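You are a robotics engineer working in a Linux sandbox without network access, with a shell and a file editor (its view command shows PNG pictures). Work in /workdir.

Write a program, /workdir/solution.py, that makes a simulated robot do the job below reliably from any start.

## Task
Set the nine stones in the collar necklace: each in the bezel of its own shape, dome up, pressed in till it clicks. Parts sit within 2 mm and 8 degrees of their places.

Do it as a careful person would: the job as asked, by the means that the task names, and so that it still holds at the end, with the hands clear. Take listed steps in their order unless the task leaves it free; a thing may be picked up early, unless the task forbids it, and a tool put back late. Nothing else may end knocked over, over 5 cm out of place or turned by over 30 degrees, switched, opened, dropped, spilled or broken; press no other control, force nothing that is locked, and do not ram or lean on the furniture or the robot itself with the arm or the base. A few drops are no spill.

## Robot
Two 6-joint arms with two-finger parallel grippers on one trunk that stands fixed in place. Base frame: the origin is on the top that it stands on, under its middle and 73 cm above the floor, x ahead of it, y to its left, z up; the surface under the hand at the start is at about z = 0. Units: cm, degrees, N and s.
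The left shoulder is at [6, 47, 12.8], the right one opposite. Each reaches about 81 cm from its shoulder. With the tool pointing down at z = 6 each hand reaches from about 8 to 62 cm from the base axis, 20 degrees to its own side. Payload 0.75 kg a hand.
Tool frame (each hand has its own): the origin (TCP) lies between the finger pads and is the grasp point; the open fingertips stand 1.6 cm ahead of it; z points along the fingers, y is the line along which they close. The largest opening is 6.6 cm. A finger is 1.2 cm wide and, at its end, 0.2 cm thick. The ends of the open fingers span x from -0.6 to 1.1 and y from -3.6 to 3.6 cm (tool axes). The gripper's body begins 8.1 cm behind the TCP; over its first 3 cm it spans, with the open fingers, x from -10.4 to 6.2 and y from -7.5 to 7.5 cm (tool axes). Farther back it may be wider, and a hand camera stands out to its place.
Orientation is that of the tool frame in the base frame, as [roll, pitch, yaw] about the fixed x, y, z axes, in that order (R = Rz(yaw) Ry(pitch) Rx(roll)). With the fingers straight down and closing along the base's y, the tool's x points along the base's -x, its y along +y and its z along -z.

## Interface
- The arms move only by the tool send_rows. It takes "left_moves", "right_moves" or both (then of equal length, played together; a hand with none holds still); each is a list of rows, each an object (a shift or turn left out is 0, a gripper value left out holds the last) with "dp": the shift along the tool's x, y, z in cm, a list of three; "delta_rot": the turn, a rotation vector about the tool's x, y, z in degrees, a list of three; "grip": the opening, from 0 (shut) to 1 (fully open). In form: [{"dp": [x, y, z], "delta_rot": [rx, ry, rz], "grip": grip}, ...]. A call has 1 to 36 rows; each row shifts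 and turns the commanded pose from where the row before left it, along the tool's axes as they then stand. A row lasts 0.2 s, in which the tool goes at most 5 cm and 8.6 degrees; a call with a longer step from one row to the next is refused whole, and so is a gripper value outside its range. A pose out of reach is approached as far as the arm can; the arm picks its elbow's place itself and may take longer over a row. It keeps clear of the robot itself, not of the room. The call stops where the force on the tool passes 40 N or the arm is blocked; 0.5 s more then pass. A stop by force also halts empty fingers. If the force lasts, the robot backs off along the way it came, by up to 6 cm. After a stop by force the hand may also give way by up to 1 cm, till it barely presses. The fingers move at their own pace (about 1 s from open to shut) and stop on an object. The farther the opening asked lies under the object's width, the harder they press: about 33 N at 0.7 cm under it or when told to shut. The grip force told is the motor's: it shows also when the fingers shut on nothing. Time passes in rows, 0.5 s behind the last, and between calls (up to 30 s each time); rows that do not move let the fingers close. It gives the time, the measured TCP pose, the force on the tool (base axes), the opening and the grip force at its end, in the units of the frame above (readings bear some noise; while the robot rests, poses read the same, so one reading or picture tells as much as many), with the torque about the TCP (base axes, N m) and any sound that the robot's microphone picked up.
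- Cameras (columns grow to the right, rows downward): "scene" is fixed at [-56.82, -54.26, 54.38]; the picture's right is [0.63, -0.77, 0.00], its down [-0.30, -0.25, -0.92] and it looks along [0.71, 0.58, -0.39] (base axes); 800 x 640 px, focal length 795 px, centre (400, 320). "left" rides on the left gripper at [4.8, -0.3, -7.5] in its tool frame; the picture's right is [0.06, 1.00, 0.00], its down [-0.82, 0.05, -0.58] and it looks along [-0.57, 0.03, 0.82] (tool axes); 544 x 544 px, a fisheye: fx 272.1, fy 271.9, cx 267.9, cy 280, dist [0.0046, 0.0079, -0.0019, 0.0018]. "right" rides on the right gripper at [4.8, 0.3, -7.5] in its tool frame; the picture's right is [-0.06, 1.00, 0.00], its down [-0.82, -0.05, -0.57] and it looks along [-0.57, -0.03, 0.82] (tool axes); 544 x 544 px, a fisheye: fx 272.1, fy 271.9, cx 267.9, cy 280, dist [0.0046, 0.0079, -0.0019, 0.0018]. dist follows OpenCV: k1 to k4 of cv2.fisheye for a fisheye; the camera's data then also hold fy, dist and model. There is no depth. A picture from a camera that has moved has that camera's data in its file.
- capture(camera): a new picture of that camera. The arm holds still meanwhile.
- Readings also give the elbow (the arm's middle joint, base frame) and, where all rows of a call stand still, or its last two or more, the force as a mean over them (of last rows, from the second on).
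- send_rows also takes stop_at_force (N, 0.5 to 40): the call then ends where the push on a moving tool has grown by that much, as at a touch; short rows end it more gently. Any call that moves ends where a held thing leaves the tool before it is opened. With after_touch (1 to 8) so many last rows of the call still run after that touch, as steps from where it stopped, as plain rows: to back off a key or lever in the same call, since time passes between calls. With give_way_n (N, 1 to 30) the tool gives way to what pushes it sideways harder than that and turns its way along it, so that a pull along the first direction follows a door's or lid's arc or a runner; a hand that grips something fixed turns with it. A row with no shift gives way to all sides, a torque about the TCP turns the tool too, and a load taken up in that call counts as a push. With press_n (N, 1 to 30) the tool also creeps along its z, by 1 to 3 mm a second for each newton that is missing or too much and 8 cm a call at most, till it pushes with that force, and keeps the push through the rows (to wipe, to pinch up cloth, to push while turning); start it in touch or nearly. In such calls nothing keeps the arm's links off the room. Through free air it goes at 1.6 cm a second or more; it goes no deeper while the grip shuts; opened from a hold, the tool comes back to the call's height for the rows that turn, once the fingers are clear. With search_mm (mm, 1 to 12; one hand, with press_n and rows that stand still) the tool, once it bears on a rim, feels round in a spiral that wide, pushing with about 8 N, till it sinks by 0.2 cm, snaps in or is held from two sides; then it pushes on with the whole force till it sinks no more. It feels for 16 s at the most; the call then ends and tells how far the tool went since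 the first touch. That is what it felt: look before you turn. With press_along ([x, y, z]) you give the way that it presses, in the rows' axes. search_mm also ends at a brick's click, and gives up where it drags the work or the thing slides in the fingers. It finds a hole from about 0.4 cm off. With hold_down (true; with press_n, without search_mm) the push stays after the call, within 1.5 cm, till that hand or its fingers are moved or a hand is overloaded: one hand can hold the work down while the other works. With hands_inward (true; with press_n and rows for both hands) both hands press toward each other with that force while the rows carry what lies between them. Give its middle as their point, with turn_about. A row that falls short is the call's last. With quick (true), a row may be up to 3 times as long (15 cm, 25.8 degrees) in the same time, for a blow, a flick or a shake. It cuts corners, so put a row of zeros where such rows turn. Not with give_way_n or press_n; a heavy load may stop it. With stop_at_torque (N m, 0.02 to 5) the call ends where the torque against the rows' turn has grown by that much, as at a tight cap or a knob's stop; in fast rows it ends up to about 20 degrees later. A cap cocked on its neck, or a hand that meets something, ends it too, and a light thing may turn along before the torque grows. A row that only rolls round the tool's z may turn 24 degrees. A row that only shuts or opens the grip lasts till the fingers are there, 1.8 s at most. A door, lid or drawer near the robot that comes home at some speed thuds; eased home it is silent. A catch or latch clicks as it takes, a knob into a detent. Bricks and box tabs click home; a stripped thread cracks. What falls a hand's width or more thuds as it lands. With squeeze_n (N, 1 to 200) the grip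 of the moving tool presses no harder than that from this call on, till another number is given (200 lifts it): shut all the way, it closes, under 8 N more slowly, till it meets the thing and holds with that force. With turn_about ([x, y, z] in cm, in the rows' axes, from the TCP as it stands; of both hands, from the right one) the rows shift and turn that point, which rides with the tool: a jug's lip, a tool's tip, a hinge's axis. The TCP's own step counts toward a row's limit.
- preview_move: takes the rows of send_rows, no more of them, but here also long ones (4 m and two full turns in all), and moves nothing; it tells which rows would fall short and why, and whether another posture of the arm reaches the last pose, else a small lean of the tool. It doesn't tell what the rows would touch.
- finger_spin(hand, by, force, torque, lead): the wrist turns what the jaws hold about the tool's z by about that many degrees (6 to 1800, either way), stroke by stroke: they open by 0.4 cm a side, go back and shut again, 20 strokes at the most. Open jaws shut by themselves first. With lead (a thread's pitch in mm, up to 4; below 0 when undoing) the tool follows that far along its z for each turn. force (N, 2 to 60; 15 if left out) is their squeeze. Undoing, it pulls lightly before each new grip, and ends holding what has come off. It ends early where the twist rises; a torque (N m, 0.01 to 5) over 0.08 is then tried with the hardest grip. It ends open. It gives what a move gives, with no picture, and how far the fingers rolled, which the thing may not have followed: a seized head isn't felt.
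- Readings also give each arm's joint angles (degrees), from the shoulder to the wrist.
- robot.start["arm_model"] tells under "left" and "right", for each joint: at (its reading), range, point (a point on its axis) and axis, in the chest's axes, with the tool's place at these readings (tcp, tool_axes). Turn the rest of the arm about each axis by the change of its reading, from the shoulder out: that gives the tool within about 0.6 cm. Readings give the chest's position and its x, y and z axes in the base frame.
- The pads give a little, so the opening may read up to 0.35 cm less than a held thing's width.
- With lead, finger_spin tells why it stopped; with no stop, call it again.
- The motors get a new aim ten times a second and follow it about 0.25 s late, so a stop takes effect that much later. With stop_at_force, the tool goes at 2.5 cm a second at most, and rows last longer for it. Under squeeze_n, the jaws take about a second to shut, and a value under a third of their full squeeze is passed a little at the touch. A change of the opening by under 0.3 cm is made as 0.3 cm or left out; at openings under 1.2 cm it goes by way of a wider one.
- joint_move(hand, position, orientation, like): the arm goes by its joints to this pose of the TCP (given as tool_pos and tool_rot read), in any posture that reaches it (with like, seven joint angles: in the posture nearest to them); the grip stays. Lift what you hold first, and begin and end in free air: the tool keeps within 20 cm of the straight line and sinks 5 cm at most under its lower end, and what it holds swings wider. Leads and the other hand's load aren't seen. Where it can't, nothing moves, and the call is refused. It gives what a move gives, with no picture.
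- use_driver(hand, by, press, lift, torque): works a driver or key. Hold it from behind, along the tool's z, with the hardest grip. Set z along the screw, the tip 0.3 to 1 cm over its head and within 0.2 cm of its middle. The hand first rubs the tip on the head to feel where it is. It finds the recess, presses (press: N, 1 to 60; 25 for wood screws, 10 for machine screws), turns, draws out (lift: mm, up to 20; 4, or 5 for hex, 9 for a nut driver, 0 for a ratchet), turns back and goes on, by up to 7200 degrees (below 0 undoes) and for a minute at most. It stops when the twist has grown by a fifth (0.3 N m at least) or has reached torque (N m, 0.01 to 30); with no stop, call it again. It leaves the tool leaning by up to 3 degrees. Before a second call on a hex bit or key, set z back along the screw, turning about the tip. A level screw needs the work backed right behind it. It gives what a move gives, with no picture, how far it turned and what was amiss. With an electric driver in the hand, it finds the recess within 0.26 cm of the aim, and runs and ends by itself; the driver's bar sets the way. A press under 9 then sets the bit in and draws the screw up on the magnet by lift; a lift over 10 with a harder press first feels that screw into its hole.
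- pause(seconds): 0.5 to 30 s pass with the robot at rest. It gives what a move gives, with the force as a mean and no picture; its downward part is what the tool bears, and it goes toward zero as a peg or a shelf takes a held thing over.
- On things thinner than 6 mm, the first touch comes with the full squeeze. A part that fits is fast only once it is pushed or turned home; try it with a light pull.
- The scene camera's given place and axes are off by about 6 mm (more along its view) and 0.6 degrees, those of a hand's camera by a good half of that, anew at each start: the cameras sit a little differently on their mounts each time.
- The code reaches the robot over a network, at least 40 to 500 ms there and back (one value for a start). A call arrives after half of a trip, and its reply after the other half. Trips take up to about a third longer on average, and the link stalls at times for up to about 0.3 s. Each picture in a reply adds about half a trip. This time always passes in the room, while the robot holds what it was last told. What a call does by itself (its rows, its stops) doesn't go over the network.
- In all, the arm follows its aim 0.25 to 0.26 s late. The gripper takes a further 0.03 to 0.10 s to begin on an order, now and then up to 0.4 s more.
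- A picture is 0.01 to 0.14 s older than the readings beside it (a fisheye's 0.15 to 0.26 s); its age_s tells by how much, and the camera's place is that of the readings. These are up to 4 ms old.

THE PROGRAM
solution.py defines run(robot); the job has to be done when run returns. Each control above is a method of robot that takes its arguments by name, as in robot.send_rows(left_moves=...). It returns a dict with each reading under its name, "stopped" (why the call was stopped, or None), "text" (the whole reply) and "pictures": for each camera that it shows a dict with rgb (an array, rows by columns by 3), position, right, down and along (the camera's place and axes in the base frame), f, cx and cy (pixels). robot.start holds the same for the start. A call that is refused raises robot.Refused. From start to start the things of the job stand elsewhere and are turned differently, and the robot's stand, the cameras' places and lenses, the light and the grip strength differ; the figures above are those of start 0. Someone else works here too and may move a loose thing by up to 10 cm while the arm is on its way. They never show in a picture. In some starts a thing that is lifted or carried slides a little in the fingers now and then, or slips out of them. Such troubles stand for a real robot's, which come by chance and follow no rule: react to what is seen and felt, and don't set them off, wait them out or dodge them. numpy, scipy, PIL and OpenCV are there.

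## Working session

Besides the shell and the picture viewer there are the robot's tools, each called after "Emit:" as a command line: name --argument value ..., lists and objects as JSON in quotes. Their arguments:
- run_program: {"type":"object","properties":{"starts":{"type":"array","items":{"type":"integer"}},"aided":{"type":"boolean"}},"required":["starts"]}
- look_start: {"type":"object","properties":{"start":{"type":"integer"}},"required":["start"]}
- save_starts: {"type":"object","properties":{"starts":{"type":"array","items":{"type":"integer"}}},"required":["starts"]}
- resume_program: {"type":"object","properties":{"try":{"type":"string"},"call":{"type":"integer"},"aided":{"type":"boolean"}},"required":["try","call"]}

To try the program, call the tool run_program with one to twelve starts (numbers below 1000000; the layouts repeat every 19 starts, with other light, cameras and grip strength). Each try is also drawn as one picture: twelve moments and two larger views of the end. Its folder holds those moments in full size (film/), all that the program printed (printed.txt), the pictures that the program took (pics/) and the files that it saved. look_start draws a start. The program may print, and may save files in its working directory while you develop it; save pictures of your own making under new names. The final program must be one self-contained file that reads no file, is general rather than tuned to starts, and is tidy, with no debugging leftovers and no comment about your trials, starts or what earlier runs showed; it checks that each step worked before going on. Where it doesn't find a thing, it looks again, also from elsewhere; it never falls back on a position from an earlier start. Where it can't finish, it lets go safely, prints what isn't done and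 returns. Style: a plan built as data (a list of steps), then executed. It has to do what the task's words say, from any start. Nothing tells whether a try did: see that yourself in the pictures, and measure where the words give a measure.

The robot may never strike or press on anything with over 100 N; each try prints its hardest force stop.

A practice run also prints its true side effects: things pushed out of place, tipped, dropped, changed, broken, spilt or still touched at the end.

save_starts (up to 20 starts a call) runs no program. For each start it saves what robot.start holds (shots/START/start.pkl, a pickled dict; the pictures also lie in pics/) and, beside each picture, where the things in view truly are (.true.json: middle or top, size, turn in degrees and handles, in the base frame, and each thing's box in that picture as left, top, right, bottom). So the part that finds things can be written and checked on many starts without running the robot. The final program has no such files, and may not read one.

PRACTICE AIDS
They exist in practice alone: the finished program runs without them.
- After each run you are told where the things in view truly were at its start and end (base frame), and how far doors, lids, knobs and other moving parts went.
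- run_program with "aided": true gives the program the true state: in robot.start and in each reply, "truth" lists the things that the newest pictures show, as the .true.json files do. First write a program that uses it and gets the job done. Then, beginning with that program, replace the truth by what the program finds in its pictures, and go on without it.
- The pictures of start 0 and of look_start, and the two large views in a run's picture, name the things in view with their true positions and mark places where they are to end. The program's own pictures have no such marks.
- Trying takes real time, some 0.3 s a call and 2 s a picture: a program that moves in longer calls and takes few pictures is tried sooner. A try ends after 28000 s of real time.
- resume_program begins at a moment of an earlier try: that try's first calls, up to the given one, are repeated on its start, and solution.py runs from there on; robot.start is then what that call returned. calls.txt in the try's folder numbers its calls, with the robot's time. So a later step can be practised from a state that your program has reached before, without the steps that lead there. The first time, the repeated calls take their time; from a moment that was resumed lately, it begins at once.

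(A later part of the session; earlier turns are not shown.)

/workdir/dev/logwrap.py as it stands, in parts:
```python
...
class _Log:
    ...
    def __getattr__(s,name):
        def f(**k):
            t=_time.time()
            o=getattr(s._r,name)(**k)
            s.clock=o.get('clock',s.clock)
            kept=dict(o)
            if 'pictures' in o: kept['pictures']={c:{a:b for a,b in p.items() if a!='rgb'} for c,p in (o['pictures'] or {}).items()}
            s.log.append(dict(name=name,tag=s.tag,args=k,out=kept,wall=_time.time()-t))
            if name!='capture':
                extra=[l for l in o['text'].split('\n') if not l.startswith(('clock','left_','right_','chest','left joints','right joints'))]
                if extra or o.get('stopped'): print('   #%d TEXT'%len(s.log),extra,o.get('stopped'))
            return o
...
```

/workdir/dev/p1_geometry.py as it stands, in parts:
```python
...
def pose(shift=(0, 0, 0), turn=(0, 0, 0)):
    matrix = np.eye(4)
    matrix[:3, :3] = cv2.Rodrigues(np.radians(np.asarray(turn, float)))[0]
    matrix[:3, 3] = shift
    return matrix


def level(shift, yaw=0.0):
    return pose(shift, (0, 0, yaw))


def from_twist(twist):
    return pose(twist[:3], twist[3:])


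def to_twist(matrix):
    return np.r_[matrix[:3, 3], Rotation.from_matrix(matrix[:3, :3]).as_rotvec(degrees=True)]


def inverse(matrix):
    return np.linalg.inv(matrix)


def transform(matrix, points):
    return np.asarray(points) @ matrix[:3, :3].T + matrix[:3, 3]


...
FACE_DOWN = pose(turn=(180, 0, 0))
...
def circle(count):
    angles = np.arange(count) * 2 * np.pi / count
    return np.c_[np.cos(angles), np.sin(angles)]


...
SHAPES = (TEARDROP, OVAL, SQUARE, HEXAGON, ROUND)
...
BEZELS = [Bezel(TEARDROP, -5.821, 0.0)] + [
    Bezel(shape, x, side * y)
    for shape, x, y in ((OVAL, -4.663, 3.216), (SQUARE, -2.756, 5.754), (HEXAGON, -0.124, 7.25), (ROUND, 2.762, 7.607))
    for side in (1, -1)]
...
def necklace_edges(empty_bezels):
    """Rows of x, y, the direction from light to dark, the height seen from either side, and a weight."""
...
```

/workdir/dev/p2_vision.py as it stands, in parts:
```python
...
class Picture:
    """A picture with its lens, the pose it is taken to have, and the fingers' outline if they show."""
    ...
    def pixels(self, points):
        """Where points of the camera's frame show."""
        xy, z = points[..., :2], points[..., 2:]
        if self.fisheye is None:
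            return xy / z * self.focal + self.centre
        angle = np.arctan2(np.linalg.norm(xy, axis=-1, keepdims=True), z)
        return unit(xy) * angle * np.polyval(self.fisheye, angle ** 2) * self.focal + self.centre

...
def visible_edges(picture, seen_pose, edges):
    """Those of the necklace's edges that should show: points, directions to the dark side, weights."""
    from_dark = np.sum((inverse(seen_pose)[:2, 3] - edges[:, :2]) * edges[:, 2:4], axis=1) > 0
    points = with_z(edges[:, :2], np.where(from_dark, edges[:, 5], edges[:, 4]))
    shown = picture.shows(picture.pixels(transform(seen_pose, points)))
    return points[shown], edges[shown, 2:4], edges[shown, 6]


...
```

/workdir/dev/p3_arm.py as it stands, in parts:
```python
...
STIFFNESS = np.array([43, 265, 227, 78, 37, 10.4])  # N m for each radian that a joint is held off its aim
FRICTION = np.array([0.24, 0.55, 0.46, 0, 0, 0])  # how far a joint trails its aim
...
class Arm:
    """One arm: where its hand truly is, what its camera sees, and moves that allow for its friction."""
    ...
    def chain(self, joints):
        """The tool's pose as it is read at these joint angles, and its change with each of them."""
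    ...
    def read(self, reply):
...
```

Emit:
run_program --starts '[0,2,8]' --aided true

```text
start 0: the program ran to its end; ended at 742 s after 437 calls; force stops 0; side effects: none; picture: runs/013_start0/film.png
truly, at the start (base frame, cm): teardrop stone middle [26.2, -20.9, 1.6], turned -12.0 degrees; oval stone middle [31.5, 13.9, 1.6], turned 145.0 degrees; oval stone middle [15.5, -21.0, 1.6], turned -70.0 degrees; square stone middle [20.5, -23.1, 1.6], turned 143.0 degrees; square stone middle [12.4, 23.7, 0.7], turned 160.0 degrees; hexagonal stone middle [25.2, 11.7, 1.6], turned -117.0 degrees; hexagonal stone middle [32.7, -20.6, 1.6], turned 161.0 degrees; round stone middle [18.5, 8.0, 1.6], turned 160.0 degrees; round stone middle [24.3, -33.3, 0.7], turned -64.0 degrees; collar necklace middle [22.5, -5.5, 1.9], turned -90.0 degrees; grey bead board middle [22.5, -5.5, 0.6], turned -90.0 degrees
truly, at the end (base frame, cm): teardrop stone middle [16.7, -5.5, 3.3], turned -90.0 degrees; oval stone middle [17.8, -2.2, 3.3], turned -90.0 degrees; oval stone middle [17.8, -8.7, 3.3], turned 90.0 degrees; square stone middle [19.7, -11.2, 3.3], turned 180.0 degrees; square stone middle [19.7, 0.3, 3.3], turned -1.0 degrees; hexagonal stone middle [22.4, 1.8, 3.3], turned -149.0 degrees; hexagonal stone middle [22.4, -12.7, 3.3], turned -150.0 degrees; round stone middle [25.2, 2.2, 3.4], turned 174.0 degrees; round stone middle [25.3, -13.0, 3.4], turned -171.0 degrees
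03] F [-0.5 -0.4 -4.1] w 2.82
   #420 t=710 l move [24.53  1.52  5.8 ] 180 err [ 0.02 -0.04  0.11 -0.01  0.01 -0.04] F [-1.  -0.1 -3.7] w 2.82
    necklace [21.51 -6.08  0.    0.    0.   -1.04] loose [('r', [24.2, -13.7, 2.4])]
#420 t=710 STEP find_stones 
   #421 t=713 l move [24. 20. 27.] 180 err [-0.16  0.09  0.25 -0.86 -0.41  0.09] F [-0.2 -1.2 -2.2] w 6.6
    necklace [21.51 -6.08  0.    0.    0.   -1.04] loose [('r', [24.2, -13.7, 2.4]), ('r', [24.5, 1.3, 2.4])]
#422 t=713 STEP pick_up  round left [24.51  1.28  2.4 ] bezel 7
   #423 t=717 l move [24.51  1.28  5.8 ] -180 err [ 0.01  0.02 -0.39  0.51  0.22 -0.4 ] F [-2.5  8.1 -1. ] w 6.6
   #424 t=717 fit_stone round match 0.90 vs guess [ 0.    0.    0.01 -0.   -0.01  0.  ] world [24.62  1.55  2.41 -0.01 -0.02  0.  ]
   #425 t=719 l move [24.62  1.55  5.41] -180 err [-0.03 -0.03 -0.27  0.51  0.22 -0.2 ] F [ 3.2 -9.4 -1.2] w 2.71
   #426 t=721 l move [24.62  1.55  4.66] -180 err [-0.03  0.08 -0.03  0.12 -0.09  0.12] F [ 3.1 -9.6 -0.2] w 2.71
   #427 t=722 l move [24.62  1.55  4.06] -180 err [-0.01  0.13 -0.06  0.22 -0.09  0.13] F [ 0.1 -0.8  2. ] w 2.71
   #428 t=724 l move [24.62  1.55  2.89] -180 err [ 0.04  0.02 -0.02  0.12 -0.1   0.05] F [ 0.7 -0.4  2.5] w 2.71
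   #429 t=725 l grip 0.00 moved [ 0.01 -0.12 -0.07] w 2.11 32.8
Trying again: the grip on a round stone failed.
#429 t=725 STEP recover 
   #430 t=726 l grip 2.81 moved [ 0.    0.05 -0.05] w 2.82 0.1
   #431 t=728 l move [24.66  1.51  3.95] 180 err [ 0.04 -0.06  0.13 -0.4  -0.19  0.07] F [-0.8  0.  -3.9] w 2.82
   #432 t=729 l move [24.71  1.45  5.8 ] -180 err [ 0.01 -0.07  0.07 -0.3  -0.19  0.06] F [-0.1 -0.9 -4. ] w 2.82
    necklace [21.51 -6.08  0.    0.    0.   -1.04] loose [('r', [24.2, -13.7, 2.4])]
#432 t=729 STEP find_stones 
   #433 t=732 l move [24. 20. 27.] 180 err [-0.18  0.22  0.42 -0.96 -0.2   0.18] F [-1.2 -1.2 -4. ] w 6.6
    necklace [21.51 -6.08  0.    0.    0.   -1.04] loose [('r', [24.2, -13.7, 2.4]), ('r', [24.4, 1.2, 2.4])]
#434 t=732 STEP inspect 
   #435 t=736 l move [18.51  0.92 10.  ] 180 err [ 0.15 -0.02 -0.32  0.28 -0.3  -0.27] F [-1.4  7.8 -1.1] w 6.6
   #436 t=736 l calib pts 211 match 0.98 pred miss [ 0.01 -0.03  0.05  0.05 -0.13 -0.22]
    necklace [21.51 -6.08  0.    0.    0.   -1.04] loose [('r', [24.2, -13.7, 2.4]), ('r', [24.4, 1.2, 2.4])]
   #437 t=742 l move [32. 47. 20.] 180 err [ 0.01  0.02 -0.3  -1.21  0.57  0.09] F [-3.9 -1.4 -2.2] w 6.6
Set: 7
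wall 1372 in pictures 499 n 55 in moves 853 clock 741.5

start 2: the program ran to its end; ended at 652 s after 426 calls; force stops 0; side effects: none; picture: runs/013_start2/film.png
truly, at the start (base frame, cm): teardrop stone middle [22.5, -17.0, 1.6], turned -55.0 degrees; oval stone middle [31.1, 24.6, 1.6], turned -63.0 degrees; oval stone middle [16.8, -14.0, 1.6], turned 174.0 degrees; square stone middle [31.5, -12.9, 1.6], turned -113.0 degrees; square stone middle [18.6, 34.3, 0.7], turned 47.0 degrees; hexagonal stone middle [25.5, 26.0, 1.6], turned -80.0 degrees; hexagonal stone middle [21.1, -12.0, 1.6], turned 24.0 degrees; round stone middle [26.5, 22.3, 1.6], turned 176.0 degrees; round stone middle [15.0, -17.5, 1.6], turned -90.0 degrees; collar necklace middle [22.5, 4.5, 1.9], turned -90.0 degrees; grey bead board middle [22.5, 4.5, 0.6], turned -90.0 degrees
truly, at the end (base frame, cm): teardrop stone middle [16.7, 4.5, 3.3], turned -90.0 degrees; oval stone middle [17.8, 7.7, 3.3], turned 89.0 degrees; oval stone middle [17.8, 1.3, 3.3], turned -89.0 degrees; square stone middle [19.7, -1.2, 3.3], turned 0.0 degrees; square stone middle [19.7, 10.2, 3.3], turned -90.0 degrees; hexagonal stone middle [22.4, 11.7, 3.3], turned -151.0 degrees; hexagonal stone middle [22.4, -2.7, 3.3], turned 30.0 degrees; round stone middle [25.2, 12.1, 3.4], turned 158.0 degrees; round stone middle [25.3, -3.1, 3.4], turned -78.0 degrees
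1 -0.19  0.01] F [-0.7  0.5 -3.5] w 2.82
   #409 t=625 l move [25.15 12.33  5.8 ] 180 err [ 0.04 -0.05  0.05  0.1  -0.01  0.02] F [-0.7  0.4 -3.9] w 2.82
    necklace [21.85  4.88  0.    0.    0.   -2.71] loose [('r', [24.3, -2.6, 2.4])]
#409 t=625 STEP find_stones 
   #410 t=628 l move [24. 20. 27.] 180 err [-0.11  0.11  0.21 -0.25 -0.19  0.22] F [-1.3  0.3 -4.1] w 6.6
    necklace [21.85  4.88  0.    0.    0.   -2.71] loose [('r', [24.3, -2.6, 2.4]), ('r', [25.0, 12.1, 2.4])]
#411 t=628 STEP pick_up  round left [24.99 12.14  2.4 ] bezel 7
   #412 t=631 l move [24.99 12.14  5.8 ] -180 err [ 0.02  0.06 -0.21  0.2  -0.07 -0.14] F [ 1.  -0.8  2.2] w 6.6
   #413 t=631 fit_stone round match 0.86 vs guess [ 0.01  0.    0.01  0.01 -0.01  0.  ] world [25.21 12.37  2.41  0.02 -0.04 -0.  ]
   #414 t=633 l move [25.21 12.37  5.41] 180 err [ 0.07 -0.05  0.05  0.1   0.14  0.59] F [ 2.8 -3.6  1. ] w 2.7
   #415 t=634 l move [25.21 12.37  4.66] 180 err [-0.03 -0.02 -0.13  0.2   0.04  0.08] F [ 0.  -0.3  2.3] w 2.7
   #416 t=636 l move [25.21 12.37  4.06] 180 err [ 0.01 -0.02 -0.03 -0.   -0.05 -0.23] F [ 0.7 -1.6  2. ] w 2.7
   #417 t=637 l move [25.21 12.37  2.89] 180 err [-0.03  0.04 -0.02 -0.01 -0.05 -0.14] F [ 0.7 -0.9  3. ] w 2.7
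   #418 t=638 l grip 0.00 moved [-0.   -0.06 -0.01] w 2.11 32.9
Trying again: the grip on a round stone failed.
#418 t=638 STEP recover 
   #419 t=639 l grip 2.81 moved [-0.07  0.17 -0.11] w 2.82 0.1
   #420 t=640 l move [25.11 12.51  3.95] 180 err [ 0.02 -0.12  0.01 -0.09 -0.   -0.39] F [-0.3 -0.3 -3.4] w 2.82
   #421 t=642 l move [25.13 12.4   5.8 ] 179 err [-0.    0.08 -0.02  0.11  0.09  0.02] F [-0.3  1.2 -4.1] w 2.82
    necklace [21.85  4.88  0.    0.    0.   -2.71] loose [('r', [24.3, -2.6, 2.4])]
#421 t=642 STEP find_stones 
   #422 t=645 l move [24. 20. 27.] 180 err [-0.21  0.09  0.11 -0.45 -0.18 -0.08] F [-1.8  0.6 -3.5] w 6.6
    necklace [21.85  4.88  0.    0.    0.   -2.71] loose [('r', [24.3, -2.6, 2.4]), ('r', [25.0, 12.2, 2.4])]
#423 t=645 STEP inspect 
   #424 t=648 l move [18.85 11.88 10.  ] 180 err [ 0.18 -0.04 -0.18  0.55  0.12 -0.47] F [ 1.5 -0.2  2.4] w 6.6
   #425 t=648 l calib pts 191 match 0.96 pred miss [-0.01  0.03 -0.02  0.05 -0.03 -0.1 ]
    necklace [21.85  4.88  0.    0.    0.   -2.71] loose [('r', [24.3, -2.6, 2.4]), ('r', [25.0, 12.2, 2.4])]
   #426 t=652 l move [32. 47. 20.] 180 err [-0.11  0.01 -0.3  -1.07  0.28  0.33] F [-5.1 -0.6 -4.5] w 6.6
Set: 7
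wall 1291 in pictures 519 n 60 in moves 749 clock 652.0

start 8: the program ran to its end; ended at 717 s after 475 calls; force stops 0; side effects: none; picture: runs/013_start8/film.png
truly, at the start (base frame, cm): teardrop stone middle [22.5, -12.0, 1.6], turned -55.0 degrees; oval stone middle [20.9, 30.8, 1.6], turned 38.0 degrees; oval stone middle [17.4, -4.4, 1.6], turned -178.0 degrees; square stone middle [27.9, -10.3, 1.6], turned -65.0 degrees; square stone middle [13.4, 34.1, 1.6], turned -137.0 degrees; hexagonal stone middle [26.6, 24.5, 1.6], turned 174.0 degrees; hexagonal stone middle [28.1, -5.1, 1.6], turned -23.0 degrees; round stone middle [31.5, 24.0, 1.6], turned 13.0 degrees; round stone middle [15.0, -12.5, 1.6], turned -90.0 degrees; collar necklace middle [22.5, 9.5, 1.9], turned -90.0 degrees; grey bead board middle [22.5, 9.5, 0.6], turned -90.0 degrees
truly, at the end (base frame, cm): teardrop stone middle [16.7, 9.5, 3.3], turned -90.0 degrees; oval stone middle [17.8, 12.8, 3.3], turned -90.0 degrees; oval stone middle [17.9, 6.3, 3.3], turned 91.0 degrees; square stone middle [19.8, 3.8, 3.3], turned 2.0 degrees; square stone middle [13.4, 34.1, 1.6], turned -137.0 degrees; hexagonal stone middle [22.4, 16.8, 3.3], turned 90.0 degrees; hexagonal stone middle [22.4, 2.3, 3.3], turned 150.0 degrees; round stone middle [25.3, 17.2, 3.4], turned -61.0 degrees; round stone middle [25.3, 2.0, 3.4], turned -164.0 degrees; collar necklace middle [22.5, 9.6, 1.9], turned -90.0 degrees; grey bead board middle [22.5, 9.5, 0.6], turned -90.0 degrees
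61 t=690 l move [16.1   9.22  4.29] 2 err [ 0.07 -0.13  0.08 -0.08 -0.23 -0.06] F [ 0.9 -0.4 -4.3] w 3.2
   #462 TEXT ['stops so far: 1'] None
   #462 t=692 l move [16.17  9.09  5.8 ] 2 err [ 0.07 -0.15 -0.05  0.01 -0.03  0.15] F [ 1.6 -0.7 -4. ] w 3.2
#462 t=692 STEP check_seat  teardrop left [14.82  0.62  2.43] bezel 0
   #463 t=692 l calib pts 210 match 0.90 pred miss [-0.    0.01 -0.03 -0.13  0.07 -0.28]
   #463 t=692 fit_stone teardrop match 1.00 vs guess [-0.05 -0.02  0.13 -0.43  2.9   0.48] world [16.55  9.21  2.85 -0.32  2.82  1.34]
#463 t=692 STEP press  teardrop left [14.82  0.62  2.43] bezel 0
   #464 TEXT ['stops so far: 1'] None
   #464 t=694 l move [16.6   9.27  5.8 ] 17 err [-0.11 -0.17  0.22 -0.57 -0.1  -0.09] F [ 1.  -5.2 -1.6] w 0.0
   #465 TEXT ['stops so far: 1'] None
   #465 t=696 l move [16.6   9.27  5.  ] 17 err [-0.01  0.02 -0.1   0.18  0.16  0.27] F [0.3 0.  3.4] w 0.0
   #466 TEXT ['stops so far: 1'] None
   #466 t=697 l move [16.6   9.27  4.4 ] 17 err [-0.02  0.01  0.07  0.02  0.02  0.16] F [ 0.5 -0.3  3.1] w 0.0
   #467 TEXT ['stops so far: 1'] None
   #467 t=698 l touch [16.6   9.27  4.  ] 17 err [-0.06  0.01  0.24  0.02  0.02  0.25] F [0.2 0.3 7.4] w 0.0
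   #468 TEXT ['stops so far: 1'] None
   #468 t=700 l push 8 err [-0.06  0.01  0.17  0.02  0.02  0.05] F [ 0.29 -1.74 15.71]
   #469 TEXT ['heard: snap', 'stops so far: 1'] None
   #469 t=702 l push 20 err [-0.08  0.03  0.05  0.05 -0.07  0.04] F [-0.24 -2.22 20.26]
   #470 TEXT ['stops so far: 1'] None
   #470 t=704 l push 0 err [-0.09  0.08  0.03  0.15 -0.04  0.05] F [-0.23 -0.54 -0.62]
   #471 TEXT ['stops so far: 1'] None
   #471 t=705 l move [16.6   9.27  4.9 ] 17 err [-0.04  0.09 -0.   -0.1  -0.24 -0.03] F [-0.4  0.  -3.4] w 0.0
   #472 TEXT ['stops so far: 1'] None
   #472 t=706 l move [16.6   9.27  5.8 ] 17 err [ 0.    0.   -0.04 -0.07 -0.04  0.2 ] F [-0.6  0.8 -3.7] w 0.0
#472 t=706 STEP inspect 
   #473 TEXT ['stops so far: 1'] None
   #473 t=713 l move [19.42 16.33 10.  ] 180 err [-0.53 -0.3  -0.57 -0.74 -0.02 -0.18] F [ 1.8 -6.6 -0.8] w 6.59
   #474 t=713 l calib pts 215 match 0.98 pred miss [-0.06  0.01 -0.    0.13  0.05 -0.24]
    necklace [22.42  9.33  0.    0.    0.    0.58] loose [('s', [12.7, 33.8, 0.0]), ('r', [25.4, 1.5, 2.4]), ('r', [25.2, 17.0, 2.4])]
   #475 TEXT ['stops so far: 1'] None
   #475 t=717 l move [32. 47. 20.] 180 err [-1.76 -3.17 -1.56 -1.39  1.04  0.57] F [-3.9 -1.5 -1.8] w 6.59
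Set: 6
wall 1392 in pictures 533 n 61 in moves 838 clock 717.0
```

```bash
cd /workdir; sed -i "s/'left joints','right joints'))/'left joints','right joints','stops so far'))/" dev/logwrap.py; for s in 0 2 8; do echo ==== $s; grep -E "STEP (pick_up|check_seat)|Trying|fit_stone|snap|touch|grip 0.00|calib|TEXT.*[a-z]$" runs/013_start$s/printed.txt | grep -v "stops so far: 1'\] None" | cut -c1-190 | sed 's/ world.*//' | head -95 > v/s$s.txt; done; cat v/s0.txt
```

```text
==== 0
==== 2
==== 8
   #2 t=3 l calib pts 631 match 0.94 pred miss [-1.3   0.87 -0.05  1.34  2.03  0.02]
#2 t=3 STEP calibrate left
   #4 t=7 l calib pts 520 match 0.98 pred miss [-0.27 -0.22 -0.17 -0.02 -0.02 -0.06]
   #6 t=15 l calib pts 447 match 0.97 pred miss [-0.07  0.12 -0.1   0.33  0.23 -0.01]
   #9 t=26 r calib pts 644 match 0.98 pred miss [ 0.46 -0.56 -0.09 -0.19 -2.72 -1.18]
#9 t=26 STEP calibrate right
   #11 t=30 r calib pts 474 match 0.90 pred miss [-0.06 -0.01  0.04 -0.17  0.31 -0.12]
   #13 t=38 r calib pts 459 match 0.93 pred miss [-0.    0.12  0.04  0.56 -0.07 -0.14]
#13 t=38 STEP pick_up  teardrop right [ 24.93 -21.72   0.9 ] bezel 0
   #15 t=41 fit_stone teardrop match 0.91 vs guess [ 0.   -0.01 -0.01  0.01  0.    0.01]
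   #20 t=52 r grip 0.00 moved [ 0.   -0.01 -0.02] w 2.49 32.9
   #23 t=58 fit_stone teardrop match 0.90 vs guess [ 0.11 -0.01  0.15 -0.5  -2.58 -1.11]
   #23 t=58 r calib pts 145 match 0.88 pred miss [-0.01  0.13 -0.03  0.07  0.87  0.06]
   #30 t=69 r touch [15.12 -5.97  2.84] -180 err [0.02 0.02 0.31 0.28 0.02 0.11] F [ 1.1 -0.3  8.5] w 2.49
   #33 t=72 fit_stone teardrop match 0.96 vs guess [-0.03 -0.01 -0.   -0.36 -2.09 -0.02]
   #33 t=72 r calib pts 141 match 0.82 pred miss [-0.03 -0.01 -0.02 -0.2   0.38 -0.23]
   #36 t=78 r touch [15.15 -6.    2.85] -180 err [ 0.03  0.03  0.3   0.21 -0.    0.02] F [0.9 0.6 9. ] w 2.49
#39 t=82 STEP check_seat  teardrop right [ 24.95 -21.59   0.89] bezel 0
   #40 t=82 r calib pts 122 match 0.94 pred miss [ 0.01  0.02  0.05  0.02 -0.26  0.06]
   #40 t=82 fit_stone teardrop match 0.91 vs guess [ 0.08  0.01  0.05 -0.19 -1.49  0.08]
   #46 t=92 r touch [15.69 -5.97  4.  ] -180 err [-0.01  0.02  0.16  0.05  0.    0.13] F [0.6 2.5 7.7] w 0.0
   #48 TEXT ['heard: snap'] None
#51 t=101 STEP pick_up  oval right [ 14.9  -21.41   0.9 ] bezel 2
   #53 t=104 fit_stone oval match 0.97 vs guess [-0.04  0.02 -0.02 -0.02 -0.01  0.07]
   #60 t=116 r grip 0.00 moved [-0.07  0.02 -0.02] w 1.63 32.5
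   #63 t=124 fit_stone oval match 0.66 vs guess [-0.02  0.    0.07 -0.23  0.94 -2.19]
   #63 t=124 fit_stone oval match 0.71 vs guess [-0.05 -0.02  0.09 -1.77  5.89 -1.98]
   #63 t=124 fit_stone oval match 0.70 vs guess [ 0.35 -0.02  0.09 -1.76  5.94 -1.98]
   #63 t=124 fit_stone oval match 0.66 vs guess [-0.42 -0.01  0.12 -0.18  5.56 -2.33]
   #63 t=124 r calib pts 403 match 0.84 pred miss [ 0.02  0.02 -0.04 -0.04  0.24 -0.07]
   #66 t=129 r touch [16.8  -9.23  2.95] 1 err [-0.03  0.04  0.14  0.22  0.06  0.16] F [-0.7  1.8 11.1] w 1.63
#69 t=134 STEP check_seat  oval right [ 14.33 -21.47   0.88] bezel 2
   #70 t=134 r calib pts 399 match 0.85 pred miss [ 0.02 -0.02 -0.   -0.05  0.06 -0.04]
   #70 t=134 fit_stone oval match 0.87 vs guess [-0.06 -0.    0.03 -0.59  1.73  0.35]
   #78 t=148 r touch [16.79 -9.21  4.  ] -13 err [-0.03 -0.02  0.18  0.1  -0.01 -0.03] F [1.  1.4 6. ] w 0.0
   #80 TEXT ['heard: snap'] None
#83 t=157 STEP pick_up  square right [ 19.26 -23.69   0.9 ] bezel 4
   #85 t=159 fit_stone square match 0.93 vs guess [ 0.05 -0.05 -0.01 -0.   -0.    0.13]
   #87 t=163 fit_stone square match 0.91 vs guess [ 0.03 -0.   -0.01  0.    0.01  0.35]
   #92 t=171 r grip 0.00 moved [ 0.08 -0.   -0.02] w 1.67 33.1
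   #96 t=184 fit_stone square match 0.73 vs guess [-0.01  0.07  0.09  0.36 -0.33 -0.62]
   #96 t=184 fit_stone square match 0.77 vs guess [-0.    0.1   0.09  3.76 -0.65 -0.27]
   #96 t=184 fit_stone square match 0.74 vs guess [ 0.4   0.13  0.09  7.98 -0.71  0.08]
   #96 t=184 fit_stone square match 0.73 vs guess [-0.4   0.13  0.09  8.   -0.86  0.14]
   #96 t=184 r calib pts 192 match 0.91 pred miss [-0.01  0.    0.01  0.14  0.55 -0.09]
   #99 t=189 r touch [ 18.64 -11.84   2.89] 90 err [ 0.06 -0.05  0.26 -0.25 -0.19 -0.11] F [-0.8  0.7 12.7] w 1.67
#102 t=194 STEP check_seat  square right [ 13.26 -20.9    0.89] bezel 4
   #103 t=194 r calib pts 185 match 0.93 pred miss [-0.01 -0.01  0.03  0.15  0.35 -0.25]
   #103 t=194 fit_stone square match 0.89 vs guess [-0.   -0.05  0.05 -0.27  1.26 -0.15]
   #109 t=205 r touch [ 18.65 -11.78   4.  ] 104 err [-0.03  0.    0.16 -0.03 -0.    0.02] F [ 0.2 -0.3 10.1] w 0.0
   #111 TEXT ['heard: snap'] None
#114 t=214 STEP pick_up  hexagonal right [ 31.42 -21.41   0.9 ] bezel 6
   #116 t=216 fit_stone hexagonal match 1.00 vs guess [ 0.    0.03 -0.02 -0.01  0.01  0.25]
   #121 t=224 r grip 0.00 moved [-0.06  0.05 -0.02] w 1.78 32.9
   #124 t=229 fit_stone hexagonal match 0.75 vs guess [-0.    0.01  0.14  0.28  0.82  0.35]
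   #124 t=229 fit_stone hexagonal match 0.77 vs guess [-0.02  0.03  0.15  3.14  2.21  0.71]
   #124 t=229 fit_stone hexagonal match 0.77 vs guess [0.38 0.03 0.16 3.   2.28 0.69]
   #124 t=229 fit_stone hexagonal match 0.76 vs guess [-0.42  0.03  0.15  3.    2.19  0.71]
   #124 t=229 r calib pts 171 match 0.96 pred miss [ 0.01 -0.03 -0.01 -0.09  0.35 -0.05]
   #133 t=244 r touch [ 21.23 -13.31   2.86] 149 err [ 0.08  0.    0.26 -0.13  0.01  0.1 ] F [ 1.9 -0.5 13.3] w 1.78
#136 t=249 STEP check_seat  hexagonal right [ 31.48 -21.47   0.88] bezel 6
   #137 t=249 r calib pts 169 match 0.98 pred miss [ 0.02 -0.02 -0.01 -0.05  0.23  0.  ]
   #137 t=249 fit_stone hexagonal match 0.98 vs guess [ 0.08 -0.01  0.09 -0.56  0.81 -0.49]
   #141 t=256 r touch [ 21.26 -13.33   4.  ] 149 err [-0.    0.04  0.17  0.17  0.08  0.09] F [ 0.3 -0.1  7.8] w 0.0
   #143 TEXT ['heard: snap'] None
#146 t=264 STEP pick_up  round right [ 22.84 -33.54   0.9 ] bezel 8
   #148 t=268 fit_stone round match 0.72 vs guess [-0.05  0.05 -0.01  0.   -0.01  0.  ]
   #153 t=279 r grip 0.00 moved [-0.01  0.01 -0.11] w 1.54 33.0
   #156 t=286 fit_stone round match 0.67 vs guess [ 0.14 -0.05 -0.    0.67  0.11  0.  ]
   #156 t=286 fit_stone round match 0.75 vs guess [ 0.13  0.01 -0.    6.54  2.33 -0.  ]
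   #156 t=286 fit_stone round match 0.76 vs guess [ 0.53  0.01 -0.    6.61  2.33 -0.  ]
   #156 t=286 fit_stone round match 0.76 vs guess [-0.27  0.01 -0.    6.51  2.25 -0.  ]
   #156 t=286 r calib pts 140 match 0.97 pred miss [ 0.03  0.01 -0.01 -0.01  0.04  0.02]
   #159 t=291 r touch [ 23.97 -13.69   3.01] 164 err [ 0.19 -0.06  0.1  -0.24 -0.37 -0.33] F [0.7 1.3 2.5] w 1.54
#162 t=296 STEP check_seat  round right [ 22.89 -34.08  -0.01] bezel 8
   #163 t=296 r calib pts 142 match 0.99 pred miss [ 0.01 -0.02 -0.03  0.08 -0.26  0.32]
   #163 t=296 fit_stone round match 0.95 vs guess [ 0.19 -0.06 -0.04 -0.25 -3.14 -0.  ]
Trying again: a round stone isn't in its bezel.
#166 t=300 STEP pick_up  round right [ 24.27 -13.79   2.4 ] bezel 8
   #168 t=302 fit_stone round match 0.90 vs guess [ 0.02 -0.01  0.01  0.   -0.   -0.  ]
   #173 t=310 r grip 0.00 moved [ 0.04  0.04 -0.02] w 2.09 32.9
Trying again: the grip on a round stone failed.
#178 t=317 STEP pick_up  round right [ 24.19 -13.65   2.4 ] bezel 8
   #180 t=321 fit_stone round match 0.94 vs guess [-0.01  0.    0.    0.   -0.01 -0.  ]
   #185 t=329 r grip 0.00 moved [-0.   -0.02 -0.04] w 2.11 32.9
Trying again: the grip on a round stone failed.
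#190 t=336 STEP pick_up  round right [ 24.21 -13.67   2.4 ] bezel 8
   #192 t=340 fit_stone round match 0.92 vs guess [0.04 0.   0.02 0.02 0.   0.  ]
   #199 t=351 r grip 0.00 moved [-0.    0.01 -0.01] w 2.11 32.7
Trying again: the grip on a round stone failed.
#204 t=358 STEP pick_up  round right [ 24.22 -13.68   2.4 ] bezel 8
   #206 t=362 fit_stone round match 0.90 vs guess [-0.01 -0.    0.    0.01 -0.01  0.  ]
   #211 t=370 r grip 0.00 moved [-0.01 -0.02 -0.03] w 2.11 32.4
Trying again: the grip on a round stone failed.
#216 t=377 STEP pick_up  round right [ 24.22 -13.67   2.4 ] bezel 8
```

```bash
cd /workdir; grep -E "Trying|stopped" runs/013_start8/printed.txt; grep -n -B3 -A22 -m1 "STEP pick_up  square left" runs/013_start8/printed.txt | cut -c1-200;  grep -n -B12 -A8 -m1 "stops so far" runs/013_start8/printed.txt | cut -c1-200
```

```text
Trying again: the right hand didn't get to [ 27.6 -10.5   0.5].
Trying again: the right hand didn't get to [ 15.5 -13.    0.5].
Trying again: a round stone isn't in its bezel.
Trying again: the grip on a round stone failed.
Trying again: the grip on a round stone failed.
Trying again: the grip on a round stone failed.
Trying again: the grip on a round stone failed.
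   #257 TEXT ['stops so far: 1', "stopped in row 12 (left hand): the arm was blocked (arm near the robot's body); the commanded pose is now the measured one"] stopped in row 12 (left hand): the arm was blocked (arm near the robot's body); the commanded pose is now the measured one
Trying again: the left arm was stopped: stopped in row 12 (left hand): the arm was blocked (arm near the robot's body); the commanded pose is now the measured one.
Trying again: no grip was found for a square stone.
Trying again: no grip was found for a square stone.
Trying again: no grip was found for a square stone.
Trying again: no grip was found for a square stone.
Trying again: no grip was found for a square stone.
Trying again: a round stone isn't in its bezel.
Trying again: the grip on a round stone failed.
Trying again: the grip on a round stone failed.
Trying again: the grip on a round stone failed.
Trying again: the grip on a round stone failed.
Trying again: the grip on a round stone failed.
373-   #254 t=394 l push 0 err [-0.01  0.02  0.02 -0.12 -0.02  0.15] F [-0.68  0.99 -0.27]
374-   #255 t=396 l move [17.79  6.07  4.9 ] 20 err [-0.03 -0.09 -0.09  0.04  0.13  0.27] F [ 0.3  0.5 -3.9] w 0.0
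375-   #256 t=397 l move [17.79  6.07  5.8 ] 20 err [-0.03 -0.09 -0.07  0.13  0.15  0.3 ] F [-1.  -1.  -3.7] w 0.0
376:#256 t=397 STEP pick_up  square left [13.02 33.86  0.9 ] bezel 3
377-   #257 TEXT ['stops so far: 1', "stopped in row 12 (left hand): the arm was blocked (arm near the robot's body); the commanded pose is now the measured one"] stopped in row 12 (left hand): the ar
378-Trying again: the left arm was stopped: stopped in row 12 (left hand): the arm was blocked (arm near the robot's body); the commanded pose is now the measured one.
379-#257 t=400 STEP recover 
380-   #258 TEXT ['stops so far: 1'] None
381-   #258 t=401 l grip 7.29 moved [ 0.01 -0.02  0.01] w 6.59 0.0
382-   #259 TEXT ['stops so far: 1'] None
383-   #259 t=402 l move [13.48 31.7   6.95] 20 err [ 0.1  -0.33  0.12 -0.58 -0.16  0.07] F [ 0.9 -0.8 -3.2] w 6.59
384-   #260 TEXT ['stops so far: 1'] None
385-   #260 t=404 l move [13.58 31.37  5.8 ] 20 err [-0.05  0.04 -0.13  0.78  0.45  0.02] F [-0.1 -1.1  3.3] w 6.59
386-    necklace [22.42  9.33  0.    0.    0.    0.58] loose [('t', [22.6, -12.2, 0.9]), ('h', [26.4, 24.4, 0.9]), ('r', [31.4, 24.1, 0.9]), ('s', [13.0, 33.9, 0.9]), ('r', [25.4, 1.5, 2.4])]
387-#260 t=404 STEP pick_up  square left [13.02 33.86  0.9 ] bezel 3
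388-   #261 TEXT ["left hand out of reach, approached as far as the arm can: row 2 (row 2: the arm would meet the robot's body; short by 0.7 cm and 0.0 degrees)", 'stops so far: 1'] None
389-   #261 t=405 l move [13.02 33.86  5.8 ] 21 err [ 0.23 -0.95 -0.06 -0.78 -0.16  0.13] F [ 0.5 -4.8 -0.8] w 6.59
390-   #262 t=405 fit_stone square match 0.75 vs guess [-0.09  0.05  0.02 -0.02  0.   -0.05] world [12.66 33.76  0.02 -0.05  0.02 44.01]
391-Trying again: no grip was found for a square stone.
392-#262 t=405 STEP recover 
393-   #263 TEXT ['stops so far: 1'] None
394-   #263 t=406 l grip 7.29 moved [-0.01  0.03 -0.01] w 6.59 0.1
395-   #264 TEXT ['stops so far: 1'] None
396-   #264 t=407 l move [13.24 32.94  6.93] 21 err [ 0.24 -0.46  0.11 -0.69 -0.41 -0.03] F [ 0.9  0.7 -3.7] w 6.59
397-   #265 TEXT ['stops so far: 1'] None
398-   #265 t=408 l move [13.49 32.48  5.8 ] 21 err [ 0.01  0.03 -0.14  0.78  0.46  0.02] F [ 0.1 -0.6  2.9] w 6.59
365-   #247 t=384 l move [17.79  6.07  5.  ] 20 err [-0.03 -0.01  0.06  0.11 -0.05 -0.12] F [0.  0.8 2.3] w 0.0
366-   #248 t=385 l move [17.79  6.07  4.4 ] 20 err [ 0.16  0.06  0.01  0.05 -0.17  0.06] F [-0.4 -1.1  2.4] w 0.0
367-   #249 t=386 l move [17.79  6.07  5.  ] 20 err [-0.1  -0.09  0.17 -0.43 -0.05  0.18] F [-0.4  1.5 -3.4] w 0.0
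368-   #250 t=388 l move [17.79  6.07  4.4 ] 20 err [-0.02  0.05  0.06  0.03  0.14  0.36] F [-0.1 -0.2  2.6] w 0.0
369-   #251 t=389 l touch [17.79  6.07  4.  ] 20 err [ 0.06 -0.02  0.22 -0.12 -0.03  0.35] F [0.7 0.3 7. ] w 0.0
370-   #252 t=391 l push 8 err [ 0.05 -0.02  0.15 -0.25  0.03  0.35] F [ 0.21 -1.98 13.45]
371-   #253 TEXT ['heard: snap'] None
372-   #253 t=393 l push 20 err [-0.02  0.02  0.04 -0.12 -0.02  0.14] F [ 0.44 -2.45 23.36]
373-   #254 t=394 l push 0 err [-0.01  0.02  0.02 -0.12 -0.02  0.15] F [-0.68  0.99 -0.27]
374-   #255 t=396 l move [17.79  6.07  4.9 ] 20 err [-0.03 -0.09 -0.09  0.04  0.13  0.27] F [ 0.3  0.5 -3.9] w 0.0
375-   #256 t=397 l move [17.79  6.07  5.8 ] 20 err [-0.03 -0.09 -0.07  0.13  0.15  0.3 ] F [-1.  -1.  -3.7] w 0.0
376-#256 t=397 STEP pick_up  square left [13.02 33.86  0.9 ] bezel 3
377:   #257 TEXT ['stops so far: 1', "stopped in row 12 (left hand): the arm was blocked (arm near the robot's body); the commanded pose is now the measured one"] stopped in row 12 (left hand): the ar
378-Trying again: the left arm was stopped: stopped in row 12 (left hand): the arm was blocked (arm near the robot's body); the commanded pose is now the measured one.
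379-#257 t=400 STEP recover 
380-   #258 TEXT ['stops so far: 1'] None
381-   #258 t=401 l grip 7.29 moved [ 0.01 -0.02  0.01] w 6.59 0.0
382-   #259 TEXT ['stops so far: 1'] None
383-   #259 t=402 l move [13.48 31.7   6.95] 20 err [ 0.1  -0.33  0.12 -0.58 -0.16  0.07] F [ 0.9 -0.8 -3.2] w 6.59
384-   #260 TEXT ['stops so far: 1'] None
385-   #260 t=404 l move [13.58 31.37  5.8 ] 20 err [-0.05  0.04 -0.13  0.78  0.45  0.02] F [-0.1 -1.1  3.3] w 6.59
```

```bash
cd /workdir/dev; cat > fitlag.py <<'E'
import pickle,sys,numpy as np
exec(''.join(open(f).read() for f in ('p1_geometry.py','p2_vision.py','p3_arm.py')))
np.set_printoptions(precision=2,suppress=True,linewidth=200)
def load(run):
    L=pickle.load(open(f'../runs/{run}/log.pkl','rb'))
    class R: start=L['start']
    out={}
    for side in ('left','right'):
        a=Arm(R,side); rows=[]
        for e in L['log']:
            if e['name']=='send_rows' and side+'_moves' in e['args'] and (e['out']['stopped'] or 'out of reach' in e['out']['text']): break
            n=e.get('notes',{})
            if 'aimq' in n and n['side']==side and not n['touching'] and n['hand'][2,3]-n['target'][2,3]<0.35:
                way=np.round((n['aimq']-n['goal']-n['lag0'][:,0])/np.where(n['lag0'][:,1]==0,1,n['lag0'][:,1]))
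                rows.append((n['aimq'],n['q'],way,n['q']-n['q0'],n['goal']-n['q']))
        out[side]=(a,rows)
    return out
def feats(a,q):
    # torque/KP per unit load at elbow, wrist, and the tool's three moments
    F=[]
    def pts(q):
        link=np.eye(4); P=[]
        for axis,pivot,angle in zip(a.axes,a.pivots,q-a.zero):
            P.append(transform(link,pivot)); t=pose(turn=axis*angle); t[:3,3]=pivot-t[:3,:3]@pivot; link=link@t
        T=link@a.tool
        return np.array([P[2][2],P[4][2],10*T[2,0],10*T[2,1],10*T[2,2]])
    J=np.stack([(pts(q+1e-3*e)-pts(q))/1e-3 for e in np.eye(6)])
    return np.degrees(np.degrees(J/100)/STIFFNESS[:,None])
if __name__=='__main__':
  for run in sys.argv[1:]:
    for side,(a,rows) in load(run).items():
        A=np.array([r[0] for r in rows]);Q=np.array([r[1] for r in rows]);W=np.array([r[2] for r in rows]);S=np.array([r[3] for r in rows]);SH=np.array([r[4] for r in rows])
        Fe=np.array([feats(a,q) for q in Q]); T=[a.chain(x)[0] for x in A]; Jinv=[np.linalg.inv(a.chain(x)[1]) for x in A]; T0=a.reading
        ok=(W!=0)|(FRICTION==0)
        def res(p,mode):
            d=p[:6]
            if mode=='rigid':
                D=T0@from_twist(d)@inverse(T0)
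                dq=np.array([Ji@np.r_[(D@t)[:3,3]-t[:3,3],to_twist(D)[3:]] for t,Ji in zip(T,Jinv)])
            else: dq=np.array([Ji@d for Ji in Jinv])
            sag=Fe@p[6:11]
            fr=np.zeros_like(sag); fr[:,:3]=p[11:14]; fr[:,1:3]+=p[14:16]*abs(Fe@[5,10,0,0,0])[:,1:3]
            return ((A+dq+sag-W*fr-Q)*ok)
        print(run,side,len(rows),'now rms',np.sqrt(((SH*ok)**2).mean(0)),'big',np.sqrt(((SH*ok)[abs(S).max(1)>10]**2).mean(0)))
        for mode in ('rigid','const'):
            r=optimize.least_squares(lambda p:res(p,mode).ravel(),np.zeros(16),loss='soft_l1',f_scale=.2)
            e=res(r.x,mode)
            print('  ',mode,'D',r.x[:6],'m',r.x[6:11],'fr',r.x[11:],'rms',np.sqrt((e**2).mean(0)),'big',np.sqrt((e[abs(S).max(1)>10]**2).mean(0)))
        print('   start pose vs level',to_twist(inverse(T0)@level(T0[:3,3],180)@FACE_DOWN))
E
python3 fitlag.py 013_start0 013_start2 013_start8
```

```text
013_start0 left 142 now rms [0.19 0.28 0.25 0.23 0.27 0.3 ] big [0.42 0.46 0.28 0.48 0.25 0.54]
   rigid D [ 0.09  0.08 -1.14  1.22 -0.55 -0.12] m [-3.86 -9.17  0.37  0.04 18.98] fr [0.29 0.11 0.18 0.47 0.35] rms [0.08 0.15 0.22 0.12 0.23 0.24] big [0.12 0.16 0.25 0.11 0.25 0.33]
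   const D [-0.02 -0.05  0.14 -0.31 -0.28  0.06] m [ -6.98  -0.24   0.43   0.28 -27.33] fr [ 0.28  0.07 -0.49  0.5   1.34] rms [0.15 0.17 0.26 0.2  0.28 0.28] big [0.33 0.22 0.42 0.33 0.33 0.45]
   start pose vs level [-0.    0.    0.    1.2  -0.7  -0.41]
013_start0 right 149 now rms [0.14 0.23 0.2  0.19 0.22 0.27] big [0.26 0.39 0.25 0.28 0.26 0.4 ]
   rigid D [ 0.07  0.16 -0.53  0.09 -0.93 -0.08] m [-5.42 -7.9   0.21 -0.01 27.09] fr [ 0.29  0.18 -0.06  0.45  0.78] rms [0.1  0.16 0.19 0.14 0.18 0.25] big [0.15 0.19 0.26 0.14 0.18 0.32]
   const D [ 0.26  0.05  0.22 -0.2  -0.79 -0.01] m [-6.86 -7.02  0.43 -0.14 -2.11] fr [0.3  0.1  0.04 0.54 0.67] rms [0.16 0.16 0.23 0.15 0.25 0.29] big [0.31 0.25 0.3  0.14 0.25 0.45]
   start pose vs level [ 0.   0.  -0.  -0.1 -1.   0. ]
013_start2 left 129 now rms [0.18 0.23 0.22 0.28 0.23 0.35] big [0.35 0.38 0.31 0.53 0.25 0.58]
   rigid D [ 0.02  0.03 -1.17  1.25 -0.92 -0.08] m [-6.9  -8.81  0.27  0.26 -3.96] fr [0.26 0.13 0.02 0.49 0.63] rms [0.07 0.11 0.16 0.12 0.19 0.26] big [0.11 0.1  0.14 0.13 0.17 0.34]
   const D [ 0.08 -0.06  0.18 -0.32 -0.43  0.05] m [-8.16  0.12  1.31  1.   17.27] fr [ 0.26 -0.01 -1.44  0.63  2.87] rms [0.14 0.14 0.23 0.24 0.24 0.31] big [0.27 0.19 0.35 0.31 0.26 0.44]
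   start pose vs level [ 0.    0.    0.    1.1  -0.9  -0.41]
013_start2 right 140 now rms [0.1  0.27 0.22 0.19 0.24 0.29] big [0.22 0.53 0.33 0.34 0.31 0.51]
   rigid D [ 0.   -0.07 -0.7  -0.7  -0.88  0.11] m [-4.87 -7.94 -0.21  0.66 42.83] fr [ 0.24  0.16 -0.19  0.45  0.79] rms [0.06 0.13 0.2  0.13 0.18 0.28] big [0.12 0.15 0.27 0.13 0.22 0.43]
   const D [ 0.25  0.04  0.24  0.04 -0.59 -0.06] m [-8.89 -2.38 -0.61  0.65 59.85] fr [ 0.24  0.15 -0.64  0.45  1.45] rms [0.1  0.17 0.26 0.17 0.21 0.29] big [0.21 0.28 0.48 0.21 0.23 0.46]
   start pose vs level [-0.   0.   0.  -0.8 -0.6  0.2]
013_start8 left 75 now rms [0.13 0.34 0.31 0.2  0.28 0.35] big [0.23 0.57 0.35 0.34 0.31 0.63]
   rigid D [ 0.08  0.02 -0.84  0.9  -0.86 -0.05] m [-6.66 -9.15  0.53 -0.08 19.7 ] fr [ 0.34  0.1  -0.41  0.54  1.1 ] rms [0.1  0.15 0.24 0.11 0.21 0.28] big [0.17 0.16 0.26 0.13 0.21 0.42]
   const D [ 0.09  0.04  0.06  0.31 -0.38 -0.03] m [-16.93   1.49   1.68   0.01  20.33] fr [ 0.34  0.16 -1.17  0.48  2.24] rms [0.13 0.17 0.29 0.24 0.23 0.29] big [0.23 0.19 0.32 0.39 0.22 0.5 ]
   start pose vs level [ 0.    0.   -0.    0.9  -0.7  -0.21]
013_start8 right 104 now rms [0.18 0.26 0.32 0.33 0.3  0.33] big [0.41 0.37 0.45 0.73 0.3  0.65]
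   rigid D [ 0.02 -0.05 -1.08 -1.16 -0.89  0.07] m [-4.94 -9.12  0.14 -0.27  5.15] fr [ 0.3   0.1  -0.47  0.51  1.15] rms [0.09 0.16 0.25 0.16 0.26 0.25] big [0.12 0.14 0.24 0.16 0.21 0.36]
   const D [ 0.24  0.21  0.51  0.38 -0.71  0.05] m [-0.52 -5.76 -0.8  -0.3  38.05] fr [ 0.28  0.2  -0.61  0.4   1.4 ] rms [0.19 0.18 0.34 0.21 0.27 0.3 ] big [0.44 0.26 0.59 0.29 0.27 0.52]
   start pose vs level [ 0.   -0.    0.   -0.9  -0.8   0.51]
```

```bash
cd /workdir; ls runs/013_start0/pics | grep png | tr '\n' ' '; grep -n capture runs/013_start0/calls.txt | awk '{print $1}' | cut -d: -f1 | tr '\n' ' '
```

```text
000_left.png 000_right.png 000_scene.png 002_left.png 005_left.png 008_left.png 012_right.png 015_right.png 018_right.png 020_right.png 031_right.png 043_right.png 052_right.png 069_right.png 082_right.png 090_right.png 108_right.png 110_right.png 121_right.png 129_right.png 144_right.png 153_right.png 167_right.png 180_right.png 189_right.png 196_right.png 202_right.png 212_right.png 215_right.png 225_right.png 228_right.png 241_right.png 243_right.png 254_right.png 256_right.png 269_right.png 272_left.png 282_left.png 295_left.png 309_left.png 318_left.png 332_left.png 343_left.png 352_left.png 361_left.png 377_left.png 395_left.png 417_left.png 430_left.png 436_left.png 443_left.png 448_left.png 459_left.png 461_left.png 471_left.png 473_left.png 484_left.png 486_left.png 2 4 6 9 11 13 15 23 33 40 53 63 70 85 87 96 103 116 124 137 148 156 163 168 178 180 190 192 204 206 216 218 230 233 242 255 268 276 289 300 308 317 332 349 370 382 388 395 400 410 412 422 424 434 436 
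```

```bash
cd /workdir/dev; cat > lib.py <<'E'
import pickle,sys,glob,os,json,numpy as np
exec(''.join(open('/workdir/dev/'+f).read() for f in ('p1_geometry.py','p2_vision.py','p3_arm.py','p4_job.py')))
np.set_printoptions(precision=2,suppress=True,linewidth=200)
def load(run):
    L=pickle.load(open(f'/workdir/runs/{run}/log.pkl','rb'))
    files=sorted((f for f in glob.glob(f'/workdir/runs/{run}/pics/*.png') if not os.path.basename(f).startswith('000')),key=lambda f:int(os.path.basename(f).split('_')[0]))
    caps=[e for e in L['log'] if e['name']=='capture']
    for e,f in zip(caps,files): e['file']=f
    for i,e in enumerate(L['log']): e['n']=i+1
    return L
def pic(e):
    side=e['args']['camera']; d=dict(e['out']['pictures'][side]); d['rgb']=cv2.imread(e['file'])[:,:,::-1].copy()
    n=e.get('notes',{})
    return Picture(d,n.get('camera',np.eye(4)),n.get('mount'),n.get('opening'))
def draw(P,items,centre=None,half=60,scale=6):
    c=np.array(centre if centre is not None else (272,272)); o=np.clip(np.round(c-half),0,544-2*half).astype(int)
    im=cv2.resize(np.uint8(P.rgb[o[1]:o[1]+2*half,o[0]:o[0]+2*half,::-1]),None,fx=scale,fy=scale,interpolation=cv2.INTER_CUBIC)
    for px,col,kind in items:
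        p=(px-o+.5)*scale-.5
        if kind=='hull': cv2.polylines(im,[np.int32(cv2.convexHull(np.float32(p))*8)],True,col,1,cv2.LINE_AA,3)
        else:
            for x in p: cv2.circle(im,(int(x[0]),int(x[1])),1,col,-1)
    return im
def grid(ims,cols,out='/workdir/v/m.png'):
    ims=list(ims)
    while len(ims)%cols: ims.append(np.zeros_like(ims[0]))
    cv2.imwrite(out,np.vstack([np.hstack(ims[i:i+cols]) for i in range(0,len(ims),cols)]))
SH={s.name:s for s in SHAPES}
E
cat > a.py <<'E'
from lib import *
L=load('013_start0'); ims=[]
for n in (148,156,163,168,63,96):
    e=L['log'][n-1]; P=pic(e); f=e['fits'][0]; sh=SH[f[0]]
    px=P.pixels(transform(f[2],sh.mesh)); g=P.pixels(transform(f[1],sh.mesh))
    items=[(px,(0,255,0),'hull'),(g,(0,255,255),'hull')]
    N=e['notes'].get('necklace',L['log'][30]['notes'].get('necklace',L['log'][22]['notes']['necklace']))
    pts,_,_=visible_edges(P,inverse(P.camera)@N,necklace_edges(BEZELS)); items.append((P.pixels(transform(inverse(P.camera)@N,pts)),(0,0,255),'pts'))
    ims.append(draw(P,items,px.mean(0),50,5))
grid(ims,3)
E
python3 a.py
```

```text
(no output)
```

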